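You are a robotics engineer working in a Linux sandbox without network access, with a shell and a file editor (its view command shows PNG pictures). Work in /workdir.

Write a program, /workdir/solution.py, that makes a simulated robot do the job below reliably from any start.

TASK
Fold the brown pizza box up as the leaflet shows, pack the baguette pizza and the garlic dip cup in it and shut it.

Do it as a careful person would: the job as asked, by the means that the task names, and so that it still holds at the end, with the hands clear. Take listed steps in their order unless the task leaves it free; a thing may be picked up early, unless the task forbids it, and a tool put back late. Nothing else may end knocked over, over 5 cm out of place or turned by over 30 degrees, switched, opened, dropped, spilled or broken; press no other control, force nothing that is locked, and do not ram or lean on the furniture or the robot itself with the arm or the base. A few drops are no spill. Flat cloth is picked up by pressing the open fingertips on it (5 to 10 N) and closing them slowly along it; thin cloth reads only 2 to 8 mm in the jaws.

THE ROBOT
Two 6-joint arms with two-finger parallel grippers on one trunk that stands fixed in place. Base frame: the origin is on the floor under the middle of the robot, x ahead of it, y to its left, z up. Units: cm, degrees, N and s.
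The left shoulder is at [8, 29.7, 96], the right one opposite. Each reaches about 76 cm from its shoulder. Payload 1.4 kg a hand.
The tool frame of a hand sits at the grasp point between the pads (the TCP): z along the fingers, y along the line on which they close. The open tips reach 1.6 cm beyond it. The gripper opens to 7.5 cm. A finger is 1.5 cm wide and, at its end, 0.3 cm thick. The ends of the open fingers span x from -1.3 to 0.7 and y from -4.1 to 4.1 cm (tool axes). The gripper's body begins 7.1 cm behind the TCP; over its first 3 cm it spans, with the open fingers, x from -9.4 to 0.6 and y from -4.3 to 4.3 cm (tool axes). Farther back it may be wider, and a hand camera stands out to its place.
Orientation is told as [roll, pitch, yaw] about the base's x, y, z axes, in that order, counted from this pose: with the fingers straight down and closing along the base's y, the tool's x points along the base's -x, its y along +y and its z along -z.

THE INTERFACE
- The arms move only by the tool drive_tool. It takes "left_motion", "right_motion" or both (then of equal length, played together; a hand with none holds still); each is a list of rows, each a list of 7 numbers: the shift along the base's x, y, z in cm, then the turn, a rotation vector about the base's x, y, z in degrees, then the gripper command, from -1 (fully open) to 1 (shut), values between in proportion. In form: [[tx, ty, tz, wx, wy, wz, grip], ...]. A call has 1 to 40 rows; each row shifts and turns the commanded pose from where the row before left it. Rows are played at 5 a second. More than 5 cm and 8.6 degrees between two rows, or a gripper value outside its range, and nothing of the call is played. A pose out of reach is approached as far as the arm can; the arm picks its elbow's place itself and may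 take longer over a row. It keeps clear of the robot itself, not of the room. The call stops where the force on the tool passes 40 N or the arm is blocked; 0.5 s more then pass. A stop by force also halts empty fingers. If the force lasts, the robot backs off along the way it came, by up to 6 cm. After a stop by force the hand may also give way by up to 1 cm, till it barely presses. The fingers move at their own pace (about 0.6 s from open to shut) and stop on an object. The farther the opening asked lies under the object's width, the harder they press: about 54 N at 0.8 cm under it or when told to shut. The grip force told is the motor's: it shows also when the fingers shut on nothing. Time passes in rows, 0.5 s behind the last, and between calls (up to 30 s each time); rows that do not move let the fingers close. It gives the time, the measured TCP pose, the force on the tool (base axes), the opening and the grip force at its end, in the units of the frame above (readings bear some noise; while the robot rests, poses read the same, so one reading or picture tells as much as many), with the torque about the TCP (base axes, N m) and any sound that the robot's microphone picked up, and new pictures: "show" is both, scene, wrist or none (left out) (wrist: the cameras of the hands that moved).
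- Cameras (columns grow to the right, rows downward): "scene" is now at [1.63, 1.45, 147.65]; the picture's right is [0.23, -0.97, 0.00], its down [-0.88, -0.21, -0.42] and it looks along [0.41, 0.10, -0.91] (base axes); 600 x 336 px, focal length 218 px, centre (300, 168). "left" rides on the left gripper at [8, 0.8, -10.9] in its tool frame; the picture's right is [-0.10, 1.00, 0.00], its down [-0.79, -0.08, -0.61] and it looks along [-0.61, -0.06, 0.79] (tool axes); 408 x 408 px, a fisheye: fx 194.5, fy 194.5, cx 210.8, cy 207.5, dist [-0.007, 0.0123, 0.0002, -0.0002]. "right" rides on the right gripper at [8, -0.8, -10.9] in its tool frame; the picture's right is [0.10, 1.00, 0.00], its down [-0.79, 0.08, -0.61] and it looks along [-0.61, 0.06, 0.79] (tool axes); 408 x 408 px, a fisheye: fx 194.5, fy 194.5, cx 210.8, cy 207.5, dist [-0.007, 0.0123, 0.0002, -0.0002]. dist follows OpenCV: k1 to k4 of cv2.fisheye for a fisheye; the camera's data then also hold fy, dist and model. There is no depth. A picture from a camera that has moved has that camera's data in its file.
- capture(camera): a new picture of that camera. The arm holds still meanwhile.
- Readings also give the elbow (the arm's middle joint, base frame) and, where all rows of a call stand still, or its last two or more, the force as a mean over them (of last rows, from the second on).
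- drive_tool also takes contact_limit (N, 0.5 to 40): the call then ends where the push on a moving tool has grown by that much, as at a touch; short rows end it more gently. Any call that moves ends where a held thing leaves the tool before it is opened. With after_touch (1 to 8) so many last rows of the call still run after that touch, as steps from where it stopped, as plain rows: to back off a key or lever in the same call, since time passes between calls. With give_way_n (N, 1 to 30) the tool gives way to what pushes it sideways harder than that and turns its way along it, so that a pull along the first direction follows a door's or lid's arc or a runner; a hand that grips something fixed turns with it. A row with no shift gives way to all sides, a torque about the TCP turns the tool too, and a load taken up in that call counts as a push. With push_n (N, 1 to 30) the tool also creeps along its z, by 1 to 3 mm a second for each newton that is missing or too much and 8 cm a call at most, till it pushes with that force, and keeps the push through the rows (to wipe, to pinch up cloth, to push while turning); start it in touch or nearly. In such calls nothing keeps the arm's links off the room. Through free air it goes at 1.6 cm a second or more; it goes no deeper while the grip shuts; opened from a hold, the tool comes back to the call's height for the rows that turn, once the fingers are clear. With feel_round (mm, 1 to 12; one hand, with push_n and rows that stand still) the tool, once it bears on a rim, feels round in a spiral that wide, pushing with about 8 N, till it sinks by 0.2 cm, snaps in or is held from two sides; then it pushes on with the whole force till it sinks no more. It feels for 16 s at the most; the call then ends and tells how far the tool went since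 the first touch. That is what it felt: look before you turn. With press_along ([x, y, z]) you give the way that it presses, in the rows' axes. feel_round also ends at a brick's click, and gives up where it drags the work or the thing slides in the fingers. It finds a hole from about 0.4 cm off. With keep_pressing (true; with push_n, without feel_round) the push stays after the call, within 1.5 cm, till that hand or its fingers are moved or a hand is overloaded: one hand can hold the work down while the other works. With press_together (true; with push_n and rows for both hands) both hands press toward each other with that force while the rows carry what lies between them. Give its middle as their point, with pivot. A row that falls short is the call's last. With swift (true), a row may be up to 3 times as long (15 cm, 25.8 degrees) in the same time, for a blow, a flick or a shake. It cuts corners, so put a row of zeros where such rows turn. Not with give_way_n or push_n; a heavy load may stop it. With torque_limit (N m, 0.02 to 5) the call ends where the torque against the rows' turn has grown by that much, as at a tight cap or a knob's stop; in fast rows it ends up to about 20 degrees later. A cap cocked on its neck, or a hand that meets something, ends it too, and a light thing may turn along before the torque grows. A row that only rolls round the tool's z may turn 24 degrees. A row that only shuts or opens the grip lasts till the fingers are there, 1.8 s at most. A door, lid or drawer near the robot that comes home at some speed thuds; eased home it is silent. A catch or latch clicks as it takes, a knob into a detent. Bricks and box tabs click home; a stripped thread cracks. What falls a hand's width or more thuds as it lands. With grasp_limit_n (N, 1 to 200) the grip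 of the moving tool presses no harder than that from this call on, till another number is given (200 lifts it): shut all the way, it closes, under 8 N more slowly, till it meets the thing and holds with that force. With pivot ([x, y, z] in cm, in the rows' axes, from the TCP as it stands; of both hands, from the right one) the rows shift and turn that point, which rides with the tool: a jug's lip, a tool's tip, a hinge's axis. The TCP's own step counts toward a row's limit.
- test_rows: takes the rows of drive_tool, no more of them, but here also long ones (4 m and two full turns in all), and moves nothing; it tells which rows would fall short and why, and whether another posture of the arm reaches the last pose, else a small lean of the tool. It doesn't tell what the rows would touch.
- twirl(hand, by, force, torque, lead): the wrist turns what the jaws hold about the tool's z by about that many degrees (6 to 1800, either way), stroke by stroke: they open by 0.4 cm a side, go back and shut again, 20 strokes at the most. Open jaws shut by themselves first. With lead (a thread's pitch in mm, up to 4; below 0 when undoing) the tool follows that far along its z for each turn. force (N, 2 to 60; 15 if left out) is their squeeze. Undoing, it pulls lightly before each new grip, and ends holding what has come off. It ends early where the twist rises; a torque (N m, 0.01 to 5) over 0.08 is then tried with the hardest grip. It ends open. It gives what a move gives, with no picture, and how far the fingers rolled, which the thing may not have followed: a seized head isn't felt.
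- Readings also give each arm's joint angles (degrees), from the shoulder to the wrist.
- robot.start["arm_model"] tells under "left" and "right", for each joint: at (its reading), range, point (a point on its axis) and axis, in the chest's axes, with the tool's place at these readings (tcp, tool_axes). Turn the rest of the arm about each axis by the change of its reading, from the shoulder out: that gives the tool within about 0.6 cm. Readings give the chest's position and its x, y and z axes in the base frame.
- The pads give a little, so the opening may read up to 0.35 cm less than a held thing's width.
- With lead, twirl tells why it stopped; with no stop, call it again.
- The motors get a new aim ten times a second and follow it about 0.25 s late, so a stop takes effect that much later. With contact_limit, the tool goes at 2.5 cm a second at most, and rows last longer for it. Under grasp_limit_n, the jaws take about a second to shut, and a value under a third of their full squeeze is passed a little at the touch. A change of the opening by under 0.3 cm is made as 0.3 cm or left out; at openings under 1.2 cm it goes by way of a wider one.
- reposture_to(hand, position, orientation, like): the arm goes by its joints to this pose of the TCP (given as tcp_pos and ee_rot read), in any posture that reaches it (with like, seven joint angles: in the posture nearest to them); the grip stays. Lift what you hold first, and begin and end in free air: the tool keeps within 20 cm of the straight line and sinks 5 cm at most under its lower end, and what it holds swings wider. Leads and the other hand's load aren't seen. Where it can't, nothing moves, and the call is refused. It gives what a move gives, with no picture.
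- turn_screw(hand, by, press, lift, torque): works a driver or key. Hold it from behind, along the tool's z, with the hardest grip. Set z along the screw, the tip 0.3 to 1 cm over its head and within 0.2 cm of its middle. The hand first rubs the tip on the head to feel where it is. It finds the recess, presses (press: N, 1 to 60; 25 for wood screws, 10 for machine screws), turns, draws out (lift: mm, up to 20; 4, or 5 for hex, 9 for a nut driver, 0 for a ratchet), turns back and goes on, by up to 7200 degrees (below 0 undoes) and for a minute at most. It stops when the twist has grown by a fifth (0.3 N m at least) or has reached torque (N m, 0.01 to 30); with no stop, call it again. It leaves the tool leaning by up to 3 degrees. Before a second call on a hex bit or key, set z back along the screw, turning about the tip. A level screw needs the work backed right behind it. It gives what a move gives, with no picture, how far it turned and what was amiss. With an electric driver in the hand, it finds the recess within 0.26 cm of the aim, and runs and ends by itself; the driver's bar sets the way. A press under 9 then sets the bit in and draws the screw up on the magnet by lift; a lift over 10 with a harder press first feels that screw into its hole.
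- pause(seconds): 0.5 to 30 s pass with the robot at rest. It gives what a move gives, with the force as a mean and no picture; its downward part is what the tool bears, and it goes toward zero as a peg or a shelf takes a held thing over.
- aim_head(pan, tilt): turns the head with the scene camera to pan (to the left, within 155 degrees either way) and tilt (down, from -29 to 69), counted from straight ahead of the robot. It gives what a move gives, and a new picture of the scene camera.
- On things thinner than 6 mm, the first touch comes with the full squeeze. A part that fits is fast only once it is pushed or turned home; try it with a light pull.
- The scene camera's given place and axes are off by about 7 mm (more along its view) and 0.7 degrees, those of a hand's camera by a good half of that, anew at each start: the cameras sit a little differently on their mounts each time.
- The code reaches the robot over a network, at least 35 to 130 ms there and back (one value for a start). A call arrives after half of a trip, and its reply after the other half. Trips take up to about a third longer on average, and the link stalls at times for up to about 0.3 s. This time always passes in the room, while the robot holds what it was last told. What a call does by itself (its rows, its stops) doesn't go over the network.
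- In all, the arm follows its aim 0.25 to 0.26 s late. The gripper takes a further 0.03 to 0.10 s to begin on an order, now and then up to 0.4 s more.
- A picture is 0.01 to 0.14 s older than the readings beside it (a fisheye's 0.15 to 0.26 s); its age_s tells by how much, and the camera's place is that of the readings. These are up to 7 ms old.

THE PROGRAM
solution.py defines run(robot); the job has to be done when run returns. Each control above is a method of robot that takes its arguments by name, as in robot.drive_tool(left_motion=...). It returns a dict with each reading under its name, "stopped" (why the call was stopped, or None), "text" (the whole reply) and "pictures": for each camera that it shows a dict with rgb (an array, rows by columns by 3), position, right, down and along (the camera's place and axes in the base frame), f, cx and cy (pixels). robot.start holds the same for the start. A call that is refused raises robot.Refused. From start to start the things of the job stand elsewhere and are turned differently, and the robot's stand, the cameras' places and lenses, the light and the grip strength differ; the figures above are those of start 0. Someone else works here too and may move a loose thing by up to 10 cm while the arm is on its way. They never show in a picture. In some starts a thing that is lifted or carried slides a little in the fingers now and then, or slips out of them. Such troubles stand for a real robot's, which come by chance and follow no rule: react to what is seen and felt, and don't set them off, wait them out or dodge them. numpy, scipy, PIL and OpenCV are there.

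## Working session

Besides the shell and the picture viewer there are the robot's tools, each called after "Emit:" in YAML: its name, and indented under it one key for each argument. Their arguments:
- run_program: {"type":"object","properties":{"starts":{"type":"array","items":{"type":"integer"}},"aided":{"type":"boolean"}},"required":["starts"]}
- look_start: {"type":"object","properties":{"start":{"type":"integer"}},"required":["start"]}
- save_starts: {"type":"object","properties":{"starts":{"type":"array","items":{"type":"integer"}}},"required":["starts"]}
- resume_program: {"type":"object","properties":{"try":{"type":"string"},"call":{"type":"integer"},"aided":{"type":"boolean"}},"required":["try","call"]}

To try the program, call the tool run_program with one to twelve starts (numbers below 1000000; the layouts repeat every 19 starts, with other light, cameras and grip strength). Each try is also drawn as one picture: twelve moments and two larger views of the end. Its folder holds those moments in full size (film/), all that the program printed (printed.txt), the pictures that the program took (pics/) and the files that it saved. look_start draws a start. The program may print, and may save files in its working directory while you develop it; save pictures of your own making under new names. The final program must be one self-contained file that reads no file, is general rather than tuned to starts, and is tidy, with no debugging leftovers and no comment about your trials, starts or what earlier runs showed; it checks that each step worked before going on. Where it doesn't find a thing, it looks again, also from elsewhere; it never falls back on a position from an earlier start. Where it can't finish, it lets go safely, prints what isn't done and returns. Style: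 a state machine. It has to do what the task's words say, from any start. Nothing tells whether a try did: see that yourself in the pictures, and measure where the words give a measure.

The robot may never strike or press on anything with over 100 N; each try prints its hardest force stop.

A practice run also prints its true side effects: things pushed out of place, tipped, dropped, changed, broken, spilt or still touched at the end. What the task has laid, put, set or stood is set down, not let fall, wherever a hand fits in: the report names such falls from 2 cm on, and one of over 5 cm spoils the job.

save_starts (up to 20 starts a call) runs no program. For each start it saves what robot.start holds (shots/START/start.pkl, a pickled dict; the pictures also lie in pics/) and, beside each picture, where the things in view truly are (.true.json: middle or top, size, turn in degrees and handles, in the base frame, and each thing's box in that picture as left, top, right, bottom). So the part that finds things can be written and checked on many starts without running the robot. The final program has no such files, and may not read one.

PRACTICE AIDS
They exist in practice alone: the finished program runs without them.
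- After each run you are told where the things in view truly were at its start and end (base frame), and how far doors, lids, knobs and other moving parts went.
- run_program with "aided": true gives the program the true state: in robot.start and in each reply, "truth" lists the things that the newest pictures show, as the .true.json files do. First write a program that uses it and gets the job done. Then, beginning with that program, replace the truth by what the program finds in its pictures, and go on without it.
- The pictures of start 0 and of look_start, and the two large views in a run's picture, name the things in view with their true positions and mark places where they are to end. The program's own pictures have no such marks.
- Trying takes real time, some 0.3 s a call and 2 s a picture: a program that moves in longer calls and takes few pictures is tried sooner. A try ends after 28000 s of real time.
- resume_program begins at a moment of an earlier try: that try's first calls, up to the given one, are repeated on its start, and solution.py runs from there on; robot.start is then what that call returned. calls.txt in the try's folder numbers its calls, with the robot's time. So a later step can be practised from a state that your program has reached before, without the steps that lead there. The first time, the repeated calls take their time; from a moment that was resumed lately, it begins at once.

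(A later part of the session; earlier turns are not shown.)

```bash
cd /workdir && sed -n 50,75p src/i_front.py; cat mock.py | cut -c1-240; sed -n '/^class Sight/,$p' src/d_sight.py | grep -n "def " 
```

```text
    def landing(self):
        if self.flat:
            return [self.goal((-20.2, 1.3), 45), self.goal((-19.8, .3), 45), self.goal((-17.7, .3), 45, force=(2, 0))]
        return [Goal(frame(np.eye(3), -away * self.box[:3, 1]) @ self.backing(self.front, .3).pose, 6.) for away in (3, 0)]

    def raising(self):
        if not self.flat:
            return [self.backing(front, push=5) for front in np.linspace(self.front, 91, 6)]
        goals = []
        for front in np.linspace(5, 90, 9):
            tip, push = self.on_inner_wall(front, self.over, .3 + max(0, 45 - front) / 40, np.interp(front, [5, 50], [2.8, 2.6]))
            goals.append(self.goal(tip, 45, np.interp(front, [25, 70], [0, 4.8]), 4 * push))
        return goals

    def turning(self, over, force):
        lean = np.interp(over, [45, 90, 135, 160], [44, 26, 6, 0])
        tip, push = self.on_inner_wall(91, over, .25, 2.9)
        width = max((tip[0] + 9.85) / cos(lean), np.interp(over, [45, 70, 100], [4.8, 4.4, 0]))
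        held = np.clip((over - 70) / 30, 0, 1)
        return self.goal(tip, lean, width, (force * push[0] * (1 - held) + 3 * held, force * push[1]), width - .6 * (over > 125))

    def straddling(self):
        """The fingertips are near the floor: only from there can they push tabs on that scrape along it."""
        return self.goal((-6.7, .9), 0, 3.1, (2, -11))

    def pinching(self, press=0., opening=0.):
# offline smoke test: ideal arm, no pictures.  mock.py until layouts...
import sys
exec(open('off.py').read())
NAMES={'baguette':'baguette pizza','cup':'garlic dip cup'}
xyy=lambda T: f2([T[0,3],T[1,3],atan(T[1,0],T[0,0])],0)
class Mock:
    class Refused(Exception): pass
    def __init__(s,k):
        s.start=pickle.load(open(f'shots/{k}/start.pkl','rb')); s.r=dict(s.start,stopped=None,text='heard: click, click'); s.t=0; s.n=0; s.P={}
    def aim_head(s,**a): return dict(s.r)
    def pause(s,seconds): s.t+=seconds; return dict(s.r)
    def capture(s,camera): return s.start
    def drive_tool(s,**a):
        s.n+=1
        for h in HANDS:
            rows=a.get(h+'_motion')
            if rows is None: continue
            assert 1<=len(rows)<=40
            T=s.P.get(h,frame(Rotation.from_euler('xyz',s.r[h+'_ee_rot'],degrees=True).as_matrix()@FINGERS_DOWN,s.r[h+'_tcp_pos']))
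            for r in rows:
                assert np.linalg.norm(r[:3])<5 and np.linalg.norm(r[3:6])<8.6 and abs(r[6])<=1
                T=frame(Rotation.from_rotvec(r[3:6],degrees=True).as_matrix()@T[:3,:3],T[:3,3]+r[:3])
            s.P[h]=T; s.r[h+'_tcp_pos']=list(T[:3,3]); s.r[h+'_ee_rot']=list(Rotation.from_matrix(T[:3,:3]@FINGERS_DOWN).as_euler('xyz',degrees=True))
            s.r[h+'_gripper_width']=(1-rows[-1][6])*OPEN/2; n=len(rows)
        s.t+=n/5+.7
        return dict(s.r)
real_find=find_food
def trial(k,until):
    global find_food
    m=Mock(k); job=Job(m); S,sc=job.sight,job.scene; find_food=real_find
    f=glob.glob(f'runs/*_start{k}/shot_0004.pkl')
    if f: S0,sh,d=load(f[-1]); S.state=S0.state.copy(); S._publish()
    else: sh=S.shoot('scene'); S.reconsider(sh,())
    T={t['name']:t for f in glob.glob(f'shots/{k}/pics/*.true.json') for t in json.load(open(f))['things']}
    for n,N in NAMES.items():
        if N in T: sc.food[n]=frame(turn(Z,T[N]['yaw']*(n!='cup')),[*T[N]['centre'][:2],sc.table])
    for n in FOOD:
        p=real_find(S,sh,n,sc.table)
        if p is not None: sc.food[n]=p
    map_bench(S,sh); out=[f'{k}: edge {sc.front_edge} {sc.right_edge}']
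    def observe(shot,**a): m.t+=.3; S.doubt=np.diag(np.minimum(np.diag(S.doubt),1)); return True
    S.observe=observe; S.shoot=lambda c: c; S.camera=lambda shot,state=None: frame(np.eye(3),[45,0,140]); job.spot_food=lambda s: None; find_food=lambda s,shot,n,foot,near=None,**k: sc.food.get(n)
    job.recover=None; job.find_box=lambda: job.withdraw(); job.check_held=lambda h,n: None
    def slide(st,f=job.slide): out.append('slide>'+xyy(st)); f(st)
    def carry(n,p,f=job.bring): out.append(n[:3]+' '+xyy(sc.food[n])+f' ({len(p)})'); f(n,p); out[-1]+='>'+xyy(sc.food[n])
    job.slide,job.bring=slide,carry
    Stroke.anchor=lambda *a: None
    def pw(h,roll,f=job.pinch_wall): f(h,roll); job.body.reading[h+'_gripper_width']=m.r[h+'_gripper_width']=.9; job.body.clicks=-4; out.append(f'roll {roll.u} {roll.roll}')
    job.pinch_wall=pw
    if 'patch_mock' in globals(): patch_mock(job,m,out)
    st='make_room'; t=time.time()
    try:
        for h in HANDS: job.mover.park(h)
        for _ in range(25):
            if st in (until,'done'): break
            st=getattr(job,st)()
    except Setback as e:
        out.append(f'SETBACK in {st}: {e}'); pickle.dump((vars(sc),S.state),open(f'/tmp/fail{k}.pkl','wb'))
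    if os.environ.get('DRAW'): draw(job,k)
    print(' | '.join(out),f'[{m.n} calls {m.t:.0f}s cpu {time.time()-t:.0f}s]',flush=True)
import os
ims=[]
def draw(job,k):
    sc=job.scene; im=np.full((280,440,3),255,np.uint8); q=lambda x,y:(int((70-y)*4),int((85-x)*4))
    cv2.line(im,q(sc.front_edge,80),q(sc.front_edge,sc.right_edge),(255,0,0)); cv2.line(im,q(85,sc.right_edge),q(sc.front_edge,sc.right_edge),(255,0,0))
    for b in np.vstack([sc.clutter[sc.clutter[:,2]<sc.table+2],sc.food_balls()]): cv2.circle(im,q(*b[:2]),int(4*b[3]),(0,0,255))
    for p in place(sc.box,sc.box_points()): cv2.circle(im,q(*p[:2]),1,(200,120,0))
    cv2.putText(im,str(k),(4,16),0,.6,(0,0,0),2); ims.append(im); grid(list(ims),3)
if os.path.exists('mock2.py'): exec(open('mock2.py').read())
for k in sys.argv[2:]: trial(int(k),sys.argv[1])
7:    def __init__(self, body, scene):
16:    def _publish(self):
25:    def _box(state):
28:    def _frames(self, state):
31:    def camera(self, shot, state=None):
39:    def shoot(self, camera):
49:    def box_may_move(self, shift, spin, to=None):
55:    def expect(self, spread, **angles):
63:    def lock(self, **angles):
68:    def may_bend(self, spread, **shares):
74:    def spread(self, *names):
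79:    def telling(self, eye, name):
94:    def _edges(self, shot, state):
109:    def _profile(view, outer, pixels, normals, steps):
111:        def at(image, shift):
117:    def _agreement(self, shot, state, panels):
123:    def _scan(self, shot, state, doubt):
143:    def _tips(self, shot):
153:    def _refine(self, shot, state, doubt, skipped, rounds, widest):
163:                def predict(x):
193:    def _search(self, shot, span, spin):
210:    def _fit(self, shot, state, doubt, widest):
218:    def _forget_posture(self, shot):
229:    def reconsider(self, shot, guesses):
243:    def observe(self, shot, span=12., spin=24.):
```

```bash
cd /workdir && sed -n '/    def spread/,/    def shoot/p;/    def telling/,/^$/p;/    def reconsider/,/^$/p;/    def may_bend/,/^$/p;/    def expect/,/^$/p' src/d_sight.py | head -120
```

```text
    def expect(self, spread, **angles):
        """These folds should now stand at these angles, each give or take `spread`."""
        for name, angle in angles.items():
            k = self.FOLDS.start + HINGES.index(name)
            self.state[k], self.doubt[k], self.doubt[:, k] = angle, 0, 0
            self.doubt[k, k] = spread ** 2
        self._publish()

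    def may_bend(self, spread, **shares):
        """These folds may have moved together, each by its share of `spread`."""
        way = np.zeros(len(self.state))
        way[self.FOLDS] = [shares.get(name, 0) for name in HINGES]
        self.doubt += spread ** 2 * np.outer(way, way)

    def spread(self, *names):
        """The doubt that is left about the sum of these folds."""
        picked = [self.FOLDS.start + HINGES.index(name) for name in names]
        return np.sqrt(self.doubt[np.ix_(picked, picked)].sum())

    def telling(self, eye, name):
    def telling(self, eye, name):
        """How well an eye at this place can read a fold's angle."""
        """How well an eye at this place can read a fold's angle."""
        way = np.r_[np.zeros(4), np.array(HINGES) == name, np.zeros(len(self.state) - 18)]
        way = np.r_[np.zeros(4), np.array(HINGES) == name, np.zeros(len(self.state) - 18)]
        eye, marks = place(inverse(self.scene.box), eye), []
        eye, marks = place(inverse(self.scene.box), eye), []
        for off in np.array([-1, 0, .7]) * min(self.spread(name), 15):
        for off in np.array([-1, 0, .7]) * min(self.spread(name), 15):
            frames = self._frames(self.state + off * way)
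            frames = self._frames(self.state + off * way)
            edges = Edges(frames, eye)
            edges = Edges(frames, eye)
            moves = Edges.placed(self._frames(self.state + (off + 1) * way), edges.panel, edges.local) - edges.points
            moves = Edges.placed(self._frames(self.state + (off + 1) * way), edges.panel, edges.local) - edges.points
            shifts = (moves * edges.aside).sum(1) / np.linalg.norm(edges.points - eye, axis=1)
            shifts = (moves * edges.aside).sum(1) / np.linalg.norm(edges.points - eye, axis=1)
            face_on = abs((unit(edges.points - eye) * frames[edges.panel, :3, 2]).sum(1))
            face_on = abs((unit(edges.points - eye) * frames[edges.panel, :3, 2]).sum(1))
            marks.append(np.linalg.norm(shifts * np.where(edges.outer, 1, .4) * np.minimum(face_on / .25, 1)))
            marks.append(np.linalg.norm(shifts * np.where(edges.outer, 1, .4) * np.minimum(face_on / .25, 1)))
        return min(marks)
        return min(marks)


    # Fitting the box to a picture

    def _edges(self, shot, state):
        """The edges in view, with their pixels and their outward normals in the picture."""
        view, box = shot.view, self._box(state)
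        camera = inverse(box) @ self.camera(shot, state)
        edges = Edges(self._frames(state), camera[:3, 3])
        pixels = view.project(camera, edges.points)
        along = unit(view.project(camera, edges.points + .1 * edges.along) - pixels)
        normals = along[:, ::-1] * [1, -1]
        normals *= np.sign(((view.project(camera, edges.points + .1 * edges.aside) - pixels) * normals).sum(1))[:, None]
        hiding = np.vstack([shot.hiding, self.scene.food_balls()])
        hidden = behind(hiding, place(box, camera[:3, 3]), place(box, edges.points), .15)
        keep = (sample(np.float32(view.inside), pixels) > .9) & ~hidden
        return edges.panel[keep], edges.local[keep], edges.outer[keep], pixels[keep], normals[keep]

    @staticmethod
    def _profile(view, outer, pixels, normals, steps):
        """How much of an edge there is at these steps along each normal, from 0 to about 1."""
        def at(image, shift):
            return sample(image, pixels[:, None] + normals[:, None] * (steps + shift)[:, None])
        step = .6 * (at(view.card, -1) - at(view.card, 1)) + .5 * (at(view.card, -3) - at(view.card, 3))
        ridge = np.tanh((at(view.busy, 0) - (at(view.busy, -5) + at(view.busy, 5)) / 2) / .06)
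        return np.where(outer[:, None], step, ridge), np.minimum(at(view.clear, -3.5), at(view.clear, 3.5)) > .9

    def _agreement(self, shot, state, panels):
        panel, _, outer, pixels, normals = self._edges(shot, state)
        picked = np.isin(panel, panels)
        strength, clear = self._profile(shot.view, outer[picked], pixels[picked], normals[picked], np.arange(-1.5, 1.6, .75))
        return ((strength.max(1, initial=0) - .35) * clear.all(1)).sum()

    def _scan(self, shot, state, doubt):
        """Tries the doubtful folds through their whole range; gives the state and the panels that were not made out."""
        unseen = []
        spreads, ways = np.linalg.eigh(doubt[self.FOLDS, self.FOLDS])
        doubtful = [(np.sqrt(s), w) for s, w in zip(spreads[::-1], ways.T[::-1]) if s > 3.5 ** 2]
        for spread, way in doubtful * (1 + (len(doubtful) > 1)):
            way = np.r_[np.zeros(4), way, np.zeros(len(state) - 18)]
            panels = np.flatnonzero(abs(self._frames(state + way) - self._frames(state)).max((1, 2)) > .03)
            done = (state - self.state) @ way
            steps = np.arange(-3 * spread, 3 * spread, 1.5 if len(panels) > 3 else 2.5)
            trials = [(step, state + (step - done) * way) for step in steps]
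            trials = [(step, trial) for step, trial in trials if trial[self.FOLDS][abs(way[self.FOLDS]) > .3].min() > -25]
            scores = [self._agreement(shot, trial, panels) - (step / spread) ** 2 for step, trial in trials]
            unseen = [k for k in unseen if k not in panels]
            if max(scores) > 2.5:
                state = trials[np.argmax(scores)][1]
            else:
                unseen += list(panels)
        return state, unseen

    def _tips(self, shot):
        """The fingertips in the tool's frame and in the picture."""
        if shot.view.camera == 'scene' or shot.width < OPEN - .2:
            return np.zeros((0, 3)), np.zeros((0, 2))
        mount = self.mounts[shot.view.camera]
        tips = [(self.FINGERTIP + Y * shot.width / 2) * [1, s, 1] for s in (-1, 1)]
        found = [(tip, shot.view.fingertip(shot.view.project(mount, tip))) for tip in tips]
        found = [pair for pair in found if pair[1] is not None]
        return np.reshape([tip for tip, _ in found], (-1, 3)), np.reshape([pixel for _, pixel in found], (-1, 2))

    def _refine(self, shot, state, doubt, skipped, rounds, widest):
        """Pulls the state to the nearest edges; gives it with its doubt and the count and share of edges that fit."""
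        view, own = shot.view, self.OWN[shot.view.camera]
        tips, tip_pixels = self._tips(shot)
        free = np.r_[0:18, own.start:own.stop]
        for k in range(rounds):
            if k % 3 == 0:
                found = self._edges(shot, state)
                panel, local, outer, _, normals = (a[~np.isin(found[0], skipped)] for a in found)

                def predict(x):
                    camera = inverse(self._box(x)) @ self.camera(shot, x)
                    pixels = view.project(camera, Edges.placed(self._frames(x), panel, local))
                    seen = view.project(self.mounts[view.camera] @ nudge(x[own][Arm.CAMERA]), tips) if len(tips) else tip_pixels
```

```bash
cd /workdir && ls && wc -l src/*.py
```

```text
L
M
S
cal.pkl
cal1.py
cal2.py
cal3.py
cal4.py
crop.py
dev.py
devkit.py
e.py
e1.py
ed.py
errors.pkl
fmap.py
fmap2.py
fuzz.py
g.py
kin.py
lib.py
mk.sh
mock.py
mock2.py
model.py
off.py
old
pics
plan_dev.py
r.py
runs
same.py
sheet.py
shots
solution.py
src
st.py
start0
t.py
t2.py
view
vis_dev.py
x.py
x1.py
x2.py
x3.py
    74 src/a_head.py
   240 src/b_arm.py
   153 src/c_box.py
   371 src/d_sight.py
   117 src/e_bench.py
   244 src/f_moves.py
   109 src/g_fold.py
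    66 src/h_ears.py
    98 src/i_front.py
   114 src/j_lid.py
    52 src/k_food.py
   106 src/l_layout.py
   333 src/m_work.py
   296 src/n_folder.py
   143 src/p_job.py
  2516 total
```

```bash
cd /workdir && cat src/p_job.py src/n_folder.py
```

```text
# ---------------------------------------------------------------- the job

HOME = np.array([40., 15, 2])  # x, y and yaw of the box where both arms reach all its folds
HEAD_VIEWS = ((10, 58), (-10, 55), (28, 52))
STEPS = ('survey', 'make_room', 'raise_sides', 'fold_ears', 'roll_front', 'crease_lid', 'raise_back', 'pack', 'shut')
SIDE_RESTS = [{side: angle} for side in ('side+', 'side-') for angle in (20, 42, 64)]
FRONT_RESTS = [dict(zip(FRONT, angles)) for angles in ((52, 55, 42), (52, 53, 64), (90, 74, 106), (22, 22, 12))]
LID_RESTS = [dict(zip(LID, (*angles, 66))) for angles in ((15, 3), (36, 3), (45, 25), (45, 48), (58, 58), (82, 56), (88, 75))]
SHUT = 172.  # a lid that rests this far down has its flap behind the front wall
MOST_SETBACKS = 7  # in one step


class Job(Folder):
    """The state machine. Each state does what is still missing of its step, checks it, and names the next state."""

    def work(self, state=STEPS[0]):
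        setbacks = Counter()
        while state != 'done':
            if state in STEPS:
                self.step = state
            try:
                state = getattr(self, state)()
            except (Setback, self.body.robot.Refused) as trouble:
                print('%s: %s' % (self.step, trouble))
                setbacks[self.step] += 1
                if setbacks[self.step] > MOST_SETBACKS:
                    break
                state = 'recover'
        self.withdraw()
        if state == 'done':
            print('The box is folded, packed and shut.')
        else:
            print('Not done: ' + ', '.join(STEPS[STEPS.index(self.step):]))

    def find_box(self):
        """Clears the view and finds the box, whose loose folds may have sprung elsewhere, and the food."""
        self.withdraw()
        self.sight.box_may_move(1, 3)
        guesses = {'fold_ears': SIDE_RESTS, 'roll_front': FRONT_RESTS * self.front_raised, 'raise_back': LID_RESTS,
                   'pack': LID_RESTS, 'shut': LID_RESTS + [LidShut.HOME]}.get(self.step, ())
        for pan, tilt in HEAD_VIEWS:
            self.body.aim_head(pan, tilt)
            shot = self.sight.shoot('scene')
            if self.sight.reconsider(shot, guesses):
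                self.spot_food(shot)
                return shot
        raise Setback('the box is not in sight')

    def recover(self):
        self.find_box()
        return self.step

    def survey(self):
        map_bench(self.sight, self.find_box())
        for hand, v in zip(HANDS, (10, -2)):
            for azimuth, slant, yaw in ((0, 10, 0), (45, 25, 50), (-45, 25, -50), (180, 15, 0)):
                sights = [(slanted(azimuth, slant), 0)] + [(slanted(a, s), .2 + s / 200) for a in (-40, 0, 40) for s in (20, 40)]
                if self.view([hand], place(self.scene.box, [0, v, 0]), 28, sights, (yaw - 25, yaw, yaw + 25)):
                    self.look(hand)
            self.mover.park(hand)
        shot = self.look('scene')
        if shot is None:
            raise Setback('the box is not in sight')
        self.spot_food(shot)
        map_bench(self.sight, shot)
        return 'make_room'

    def make_room(self):
        for name in set(FOOD) - set(self.scene.food):
            self.find_closely(name)
        stations = Layout(self.scene).stations(HOME)
        if not stations:
            raise Setback('there is no room to work in')
        self.slide(stations[0])
        return 'raise_sides'

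    def raise_sides(self):
        for name in ('side+', 'side-'):
            self.crease(name, 84.5, 152)
        return 'fold_ears'

    def fold_ears(self):
        for ear in EARS:
            self.sweep_ear(ear, *((70, 143) if ear[0] == 'f' else (76, 150)))
        for name in ('side+', 'side-'):
            self.straighten(name)
        for ear in EARS:  # one that was only wedged against the floor may have come free
            self.sight.may_bend(14, **{ear: 1})
        self.inspect(*EARS, within=3.5)
        if min(map(self.scene.angles.get, EARS)) < 64:
            raise Setback('an ear has sprung back')
        return 'roll_front'

    def roll_front(self):
        if self.front_raised:
            self.find_front()
        if self.scene.angles['front'] < Roll.RAISED:
            self.crease('inner', 13, 60)
        self.roll_over()
        self.press_tabs()
        self.let_go()
        self.sight.lock(**dict(zip(FRONT + ('side+', 'side-'), (89.4, 86, 93, 89.5, 89.5, 89, 89))))
        return 'crease_lid'

    def crease_lid(self):
        for name in ('wing+', 'wing-'):
            self.crease(name, 86, 154)
        self.crease('flap', 61, 122)
        return 'raise_back'

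    def raise_back(self):
        self.lift_lid()
        return 'pack'

    def pack(self):
        for _ in range(7):
            self.find_box()
            for name in FOOD:
                self.find_closely(name)
                if not self.inside(name):
                    self.scene.packed.discard(name)
                    self.bring(name, self.berths(name))
                    break
                self.scene.packed.add(name)
            else:
                return 'shut'
        raise Setback('the food does not lie well in the box')

    def shut(self):
        for _ in range(4):
            self.sight.may_bend(5, lid=1)
            self.inspect('lid', 'back', within=2)
            if self.scene.opened() >= SHUT:
                return 'done'
            self.shut_lid()
            self.find_box()
        raise Setback('the lid does not stay shut')


def run(robot):
    Job(robot).work()


# ---------------------------------------------------------------- the steps of the folding

ROLLS = (0, -15, 15, -28, 28)


class Folder(Worker):
    """Plans and carries out each kind of fold."""

    def __init__(self, robot):
        super().__init__(robot)
        self.misses = Counter()  # strokes that left their flap as it was
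        self.front_raised = False

    def bend_of(self, name):
        return sum(self.scene.angles[panel] for panel in FLAPS[name].panels)

    def plan_stroke(self, name, goal, least):
        flap, bend = FLAPS[name], self.bend_of(name)
        needed = .6 if bend > 65 and goal < 100 else 1
        rolls = ROLLS[:1] if bend < 7.5 and len(flap.panels) == 1 else ROLLS  # only a level fingertip catches a flat edge
        strokes = [(Stroke(self.scene.box, flap, bend, goal, along, roll, flip, needed * effort),
                    3 * (1 - effort) + abs(roll) / 70 + abs(along) / 25)
                   for flip in (1, -1) for roll in rolls for along in (0, -flap.spread, flap.spread) for effort in (1, .92)]
        options = [Option(hand, stroke, cost + self.mover.way(hand, stroke.hover().pose) / 150
                          + .4 * self.misses[name, hand, stroke.choices[:3]])
                   for stroke, cost in strokes if self.scene.within_edges(stroke.tip) > 2.2 + 3 * least for hand in HANDS]
        moving = flap.panels + (EARS if name.startswith('side') else ())
        return self.mover.choose(options, self.scene.obstacles(moving), least=least)

    def stroke(self, name, goal):
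        """One stroke towards the overbend `goal`; gives the bend that it aimed at."""
        flap, body = FLAPS[name], self.body
        option = self.planned(lambda least: self.plan_stroke(name, goal, least))
        if not self.approach(option):
            return 0
        hand, stroke = option.hand, Stroke(self.scene.box, flap, option.move.bend, goal, *option.move.choices)
        body.move(hand, stroke.hover(), stroke.landing()[0], speed=2.5)
        down = body.move(hand, *stroke.landing()[1:], speed=.6, wait=1)
        stroke.anchor(body.pose(hand), body.width(hand))
        if down and body.move(hand, *stroke.taking(), speed=.6, wait=4, grasp_limit_n=8):
            if stroke.bend < 30 and body.squeeze(hand) > 4:
                stroke.feel(body.pose(hand), body.width(hand))
            body.move(hand, *stroke.bending(), speed=1.3, spin=3.5, wait=25 if stroke.end > 135 else 3,
                      grasp_limit_n=stroke.squeeze)
        body.move(hand, *stroke.leaving(), wait=1)
        self.sight.box_may_move(.3, 1)
        self.sight.expect(max(stroke.gain() / 2, 5), **{flap.panels[-1]: stroke.bend + .8 * stroke.gain()})
        if name.startswith('side') and stroke.end > 140:  # the floor has bent its ears back
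            self.sight.expect(4.5, **dict.fromkeys(ears_of(name), EarSweep.SPLAYED))
        self.inspect(flap.panels[-1], hands=[hand])
        self.misses[name, hand, stroke.choices[:3]] += self.bend_of(name) < stroke.bend + .3 * stroke.gain()
        return stroke.end

    def crease(self, name, wanted, goal):
        """Strokes a flap until it stays bent by `wanted`; `goal` is the overbend that should do it."""
        for _ in range(14):
            self.inspect(FLAPS[name].panels[-1])
            before = self.bend_of(name)
            if before >= wanted:
                return
            if self.stroke(name, goal) >= goal and self.bend_of(name) > min(before + 2, wanted - 8):
                goal = min(goal + (wanted + 2 - self.bend_of(name)) / .58, 168)
        raise Setback('the %s does not stay bent' % name)

    def straighten(self, side):
        """Brings a side upright again that the work on its ears has pushed out."""
        for least in (84, 81, 79):
            self.inspect(side)
            if self.bend_of(side) < least:
                self.stroke(side, 92)

    # The ears

    def plan_ear(self, ear, end, least):
        scene, hand = self.scene, 'left' if ear[0] == 'b' else 'right'
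        side, (away, home) = 'side' + ear[-1], self.own_side(hand)
        out = (1 if ear[-1] == '+' else -1) * scene.box[:3, 0]
        axes = [(R, cost + .3 * (R[:, 2] @ away > -.1))
                for R, cost in free_axes([away, unit(away + out), out, home], (10, 20, 30))]
        room = scene.obstacles((ear, side)), scene.box_balls(set(PANELS) - {side}), least
        starts = [(sweep, cost, sweep.tipping()) for R, cost in axes for sweep in [EarSweep(scene, ear, 85, R, R)]]
        first = self.mover.choose([Option(hand, sweep, cost + 2 * tipping) for sweep, cost, tipping in starts
                                   if tipping < sweep.MOST_TIPPING], *room)
        if first is None:
            return None
        R0 = first.move.R0
        turns = [np.degrees(Rotation.from_matrix(R @ R0.T).magnitude()) for R, _ in axes]
        whole = self.mover.choose([Option(hand, sweep, cost / 2 + by / 200 + sweep.touch(end)[3] / 3)
                                   for (R, cost), by in zip(axes, turns) if by < 110
                                   for sweep in [EarSweep(scene, ear, end, R0, R)]], *room)
        spots = [(0, v if hand == 'right' else -v, CARD) for v in (4, 7)]
        hold = whole and self.plan_hold(other(hand), spots, -20 * Z, swept(whole), least)
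        return hold and (whole, hold)

    def sweep_ear(self, ear, wanted, end):
        scene, body, sight, side = self.scene, self.body, self.sight, 'side' + ear[-1]
        for _ in range(5):
            self.inspect(ear, side, within=3)
            if scene.angles[ear] >= wanted:
                return
            if scene.angles[side] < 72 and max(map(scene.angles.get, ears_of(side))) < 30:
                self.crease(side, 82, 150)
            elif scene.angles[side] < 72:
                self.straighten(side)
            hand, planned, _ = self.set_up(lambda least: self.plan_ear(ear, end, least))
            sweep = EarSweep(scene, ear, end, planned.R0, planned.R1)
            if body.move(hand, *sweep.starting(), speed=1.2):
                body.move(hand, *sweep.ending(), speed=1.2, wait=10)
            body.move(hand, *sweep.leaving(), wait=1)
            sight.box_may_move(.3, 1.5)
            sight.may_bend(5, **{side: 1})
            sight.expect(28, **{ear: 58})
            self.let_go()
            self.inspect(ear, side, within=3)
            if scene.angles[ear] > 50:
                end = min(end + (wanted + 4 - scene.angles[ear]) / .58, 172)
        raise Setback('an ear does not stay in')

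    # The front wall

    def plan_ridge(self, avoid, least, shift=0., force=30.):
        """A press of the left hand on the front wall's top that keeps off the spheres `avoid`."""
        u, v = self.scene.box[:3, :2].T
        options = [Option('left', RidgePress(self.scene.box, R, along, shift, force), 2 * cost + (1 + R[:, 0] @ v))
                   for along in (7, 5) for R, cost in free_axes([v, unit(v + u)], (10, 20, 30)) if R[:, 0] @ v < -.7]
        return self.mover.choose(options, np.vstack([self.scene.obstacles(FRONT), avoid]), least=least)

    def plan_roll(self, least):
        scene = self.scene
        for u in (-5, -3):
            roll = self.mover.choose([Option('right', Roll(scene, u, roll), abs(roll + 20) / 70) for roll in (0, -15, -22, -28)],
                                     scene.obstacles(FRONT), least=least)
            spots = [(u / 2, v, CARD) for v in (4, 7)]
            hold = roll and self.plan_hold('left', spots, -26 * Z - 4 * scene.box[:3, 1], swept(roll), least)
            if hold and self.plan_ridge(taken_by('right', roll.move.pinching()) + [0, 0, 0, 1.8], least):
                return roll, hold
        return None

    def roll_over(self):
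        """Raises the front wall and turns the inner wall down; the right hand is left holding the two together."""
        body = self.body
        hand, roll, _ = self.set_up(self.plan_roll)
        roll.box, self.front_raised = self.scene.box, True
        body.move(hand, roll.hover(), roll.landing()[0])
        body.move(hand, *roll.landing()[1:], speed=.7, wait=2)
        body.move(hand, *roll.raising(), speed=1, spin=3, wait=1)
        over, stalls = roll.over, 0
        while over < 140 and stalls < 3:
            goals = [roll.turning(o, min(o / 10, 8) + 2.5 * stalls) for o in np.linspace(over, over + 22, 3)[1:]]
            body.move(hand, *goals, speed=.8, spin=3, wait=2, grasp_limit_n=20)
            over, before = roll.turned(body.pose(hand), body.width(hand)), over
            stalls += over < before + 5
        if over > 115:
            self.pinch_wall(hand, roll)
        self.holding[hand] = roll
        self.mover.busy.add(hand)
        self.sight.box_may_move(.4, 1.5)
        if not .5 < body.width(hand) < 1.5:
            self.let_go([hand])
            raise Setback('the inner wall does not roll over')
        self.let_go(['left'])
        self.sight.expect(1.5, **{'front': 89.5, 'top': 78, 'inner': 102, 'fear+': 90, 'fear-': 90, 'side+': 89, 'side-': 89})

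    def pinch_wall(self, hand, roll):
        """Shuts the jaws on the two walls: hard if the tabs scrape along the floor, then so lightly that they can sink."""
        body = self.body
        if body.width(hand) > 1.6:
            body.move(hand, roll.straddling(), speed=.6, spin=3, wait=4)
        for squeeze in (14, 22, 30, 36, 42):
            body.move(hand, roll.pinching(), speed=.4, spin=3, wait=6, grasp_limit_n=squeeze)
            if body.width(hand) < 1.15:
                break
        if body.squeeze(hand) > 17:
            body.move(hand, roll.pinching(opening=1.4), wait=3)
        body.move(hand, roll.pinching(8, Roll.HELD), wait=6, grasp_limit_n=14)

    def press_tabs(self):
        """Presses on the wall's top until both tabs have clicked into their slots."""
        for shift, force in ((0, 25), (0, 31), (.35, 31), (-.35, 31), (0, 34), (.7, 31), (-.7, 31)):
            press = self.body.clicks < 2 and self.plan_ridge(NOTHING, -.5, shift, force)
            if press:
                with suppress(Setback):
                    if self.hold(press):
                        self.body.pause(1 if self.body.clicks > 1 else 6)
                self.let_go(['left'])
        if self.body.clicks < 2:
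            raise Setback('the tabs do not click')

    def find_front(self):
        """Measures the front wall after it has been let go unlocked."""
        for name, spread in zip(FRONT, (6, 2, 9, 6, 6)):
            self.sight.may_bend(spread, **{name: 1})
        self.inspect('front', 'inner', within=4)

    # The back wall

    def plan_lid(self, least):
        scene, lift = self.scene, None
        obstacles = scene.obstacles(LID)
        if scene.opened() < LidPush.LOWEST:
            lift = self.mover.choose([Option('left', LidLift(scene, top, roll, flip), abs(roll) / 100 + (80 - top) / 30)
                                      for top in (80, 70, 60) for roll in (*ROLLS, 38, -38) for flip in (1, -1)],
                                     obstacles, least=least)
            if lift is None:
                return None
        push = self.mover.choose([Option('left', LidPush(scene, 106, u, rolls, 1), cost + abs(u) / 20)
                                  for u in (0, 3, -3) for rolls, cost in LidPush.ROLLS], obstacles, least=least)
        if push is None:
            return None
        spots = [(0, -2, CARD), (3, -2, CARD), (0, -4, CARD), (3, -4.5, CARD)]
        avoid = np.vstack([scene.lid_balls(90, 100, 110), swept(lift or push), swept(push)])
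        hold = self.plan_hold('right', spots, -20 * Z, avoid, least, (20, 35, 45))
        return hold and self.plan_shut(least) and (lift or push, hold)

    def lift_lid(self):
        """Bends the back wall and the lid up past upright; they then stay raised at a slant."""
        scene, body, sight = self.scene, self.body, self.sight
        for _ in range(5):
            hand, move, _ = self.set_up(self.plan_lid)
            move.box = scene.box
            if isinstance(move, LidLift):
                body.move(hand, move.hover(), move.goal(0, 4.), speed=1.5, wait=1)
                body.move(hand, move.goal(0, 0.), wait=6, grasp_limit_n=20)
                body.move(hand, *move.lifting(), spin=5, wait=8)
                body.move(hand, *move.lowering(), spin=5, wait=1)
                body.move(hand, *move.leaving())
                sight.expect(3, back=14, lid=5)
            else:
                body.move(hand, *move.pushing(), spin=5, wait=15)
                body.move(hand, *move.leaving(38), speed=3, wait=1)
                sight.expect(3, back=28, lid=7)
            sight.box_may_move(.3, 1.5)
            sight.may_bend(8, back=1, lid=.2)
            sight.may_bend(3, flap=1)
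            self.let_go()
            self.inspect('back', 'lid', within=3)
            if isinstance(move, LidPush) and scene.opened() > LidShut.LOWEST:
                return
        raise Setback('the lid does not stay up')

    # Shutting

    def plan_shut(self, least):
        scene = self.scene
        for u in (3.5, -3.5):
            shut = self.mover.choose([Option('left', LidShut(scene, u, rolls, 1), cost) for rolls, cost in LidPush.ROLLS],
                                     np.vstack([scene.food_balls(), scene.clutter]), least=least)
            hold = shut and self.plan_hold('right', [(-2.2 * u, -8.8, 4.65)], -12 * Z,
                                           np.vstack([scene.lid_balls(130, 145, 160), swept(shut)]), least, (40, 50, 58), FRONT)
            if hold:
                return shut, hold
        return None

    def shut_lid(self):
        """Leads the flap in and presses the lid home; it backs out if the hand on the front wall loses its hold."""
        body = self.body
        hand, shut, _ = self.set_up(self.plan_shut)
        self.reseat('right')
        shut.box, seat, gone = self.scene.box, body.pose('right'), []
        body.move(hand, *shut.pushing(), spin=5, wait=3)
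        for goals in (shut.reaching(), shut.bending(), shut.entering()):
            gone += goals
            if not body.move(hand, *goals, speed=1, spin=4, wait=2, grasp_limit_n=12) or apart(seat, body.pose('right'))[0] > 1.1:
                body.move(hand, *gone[::-1], speed=1, spin=4)
                break
        else:
            self.let_go()
            body.move(hand, *shut.closing(), speed=.6, spin=4, wait=45)
            body.move(hand, shut.pressing(0), shut.pressing(0, 1.5), speed=.4)
        body.move(hand, *shut.leaving(78), speed=3, wait=1)
        self.sight.expect(1, **shut.SPRUNG)  # the hands must get clear even if the lid has followed them up
        self.withdraw()
        self.sight.expect(1.2, **shut.HOME)

    # Packing

    def inside(self, name):
        """Tells whether the food lies on the box's floor, clear of the walls."""
        spine = place(inverse(self.scene.box), np.c_[Layout.spine(name, self.scene.food[name]), np.zeros(5)])
        return abs(spine[:, :2] - [0, .2]).max() + FOOD[name].width / 2 < 8.3

    def berths(self, name):
        """Places in the box for a food, each with its cost. The baguette has most room aslant, off the middle."""
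        if name == 'baguette':
            spots = [(*(side * np.clip(room, 0, 3) * [1 if yaw > 90 else -1, 1]), yaw, .8 * max(-room.min(), 0))
                     for yaw in (0, 22, 45, 68, 90, 112, 135, 158) for side in (1, -1)
                     for room in [4.4 - 4.9 * abs(np.array([cos(yaw), sin(yaw)]))]]
        else:
            taken = place(inverse(self.scene.box), np.c_[Layout.spine('baguette', self.scene.food['baguette']), np.zeros(5)])
            spots = [(u, v, 0, max(7.8 - room, 0) / 3 + np.hypot(u, v) / 20)
                     for u in np.linspace(-4.3, 4.3, 5) for v in np.linspace(-4.3, 4.3, 5)
                     for room in [cdist([(u, v + .4)], taken[:, :2]).min()] if room > 6.1]
        return [(self.scene.box @ frame(turn(Z, yaw), [u, v + .4, CARD]), cost)
                for u, v, yaw, cost in sorted(spots, key=lambda spot: spot[3])]
```

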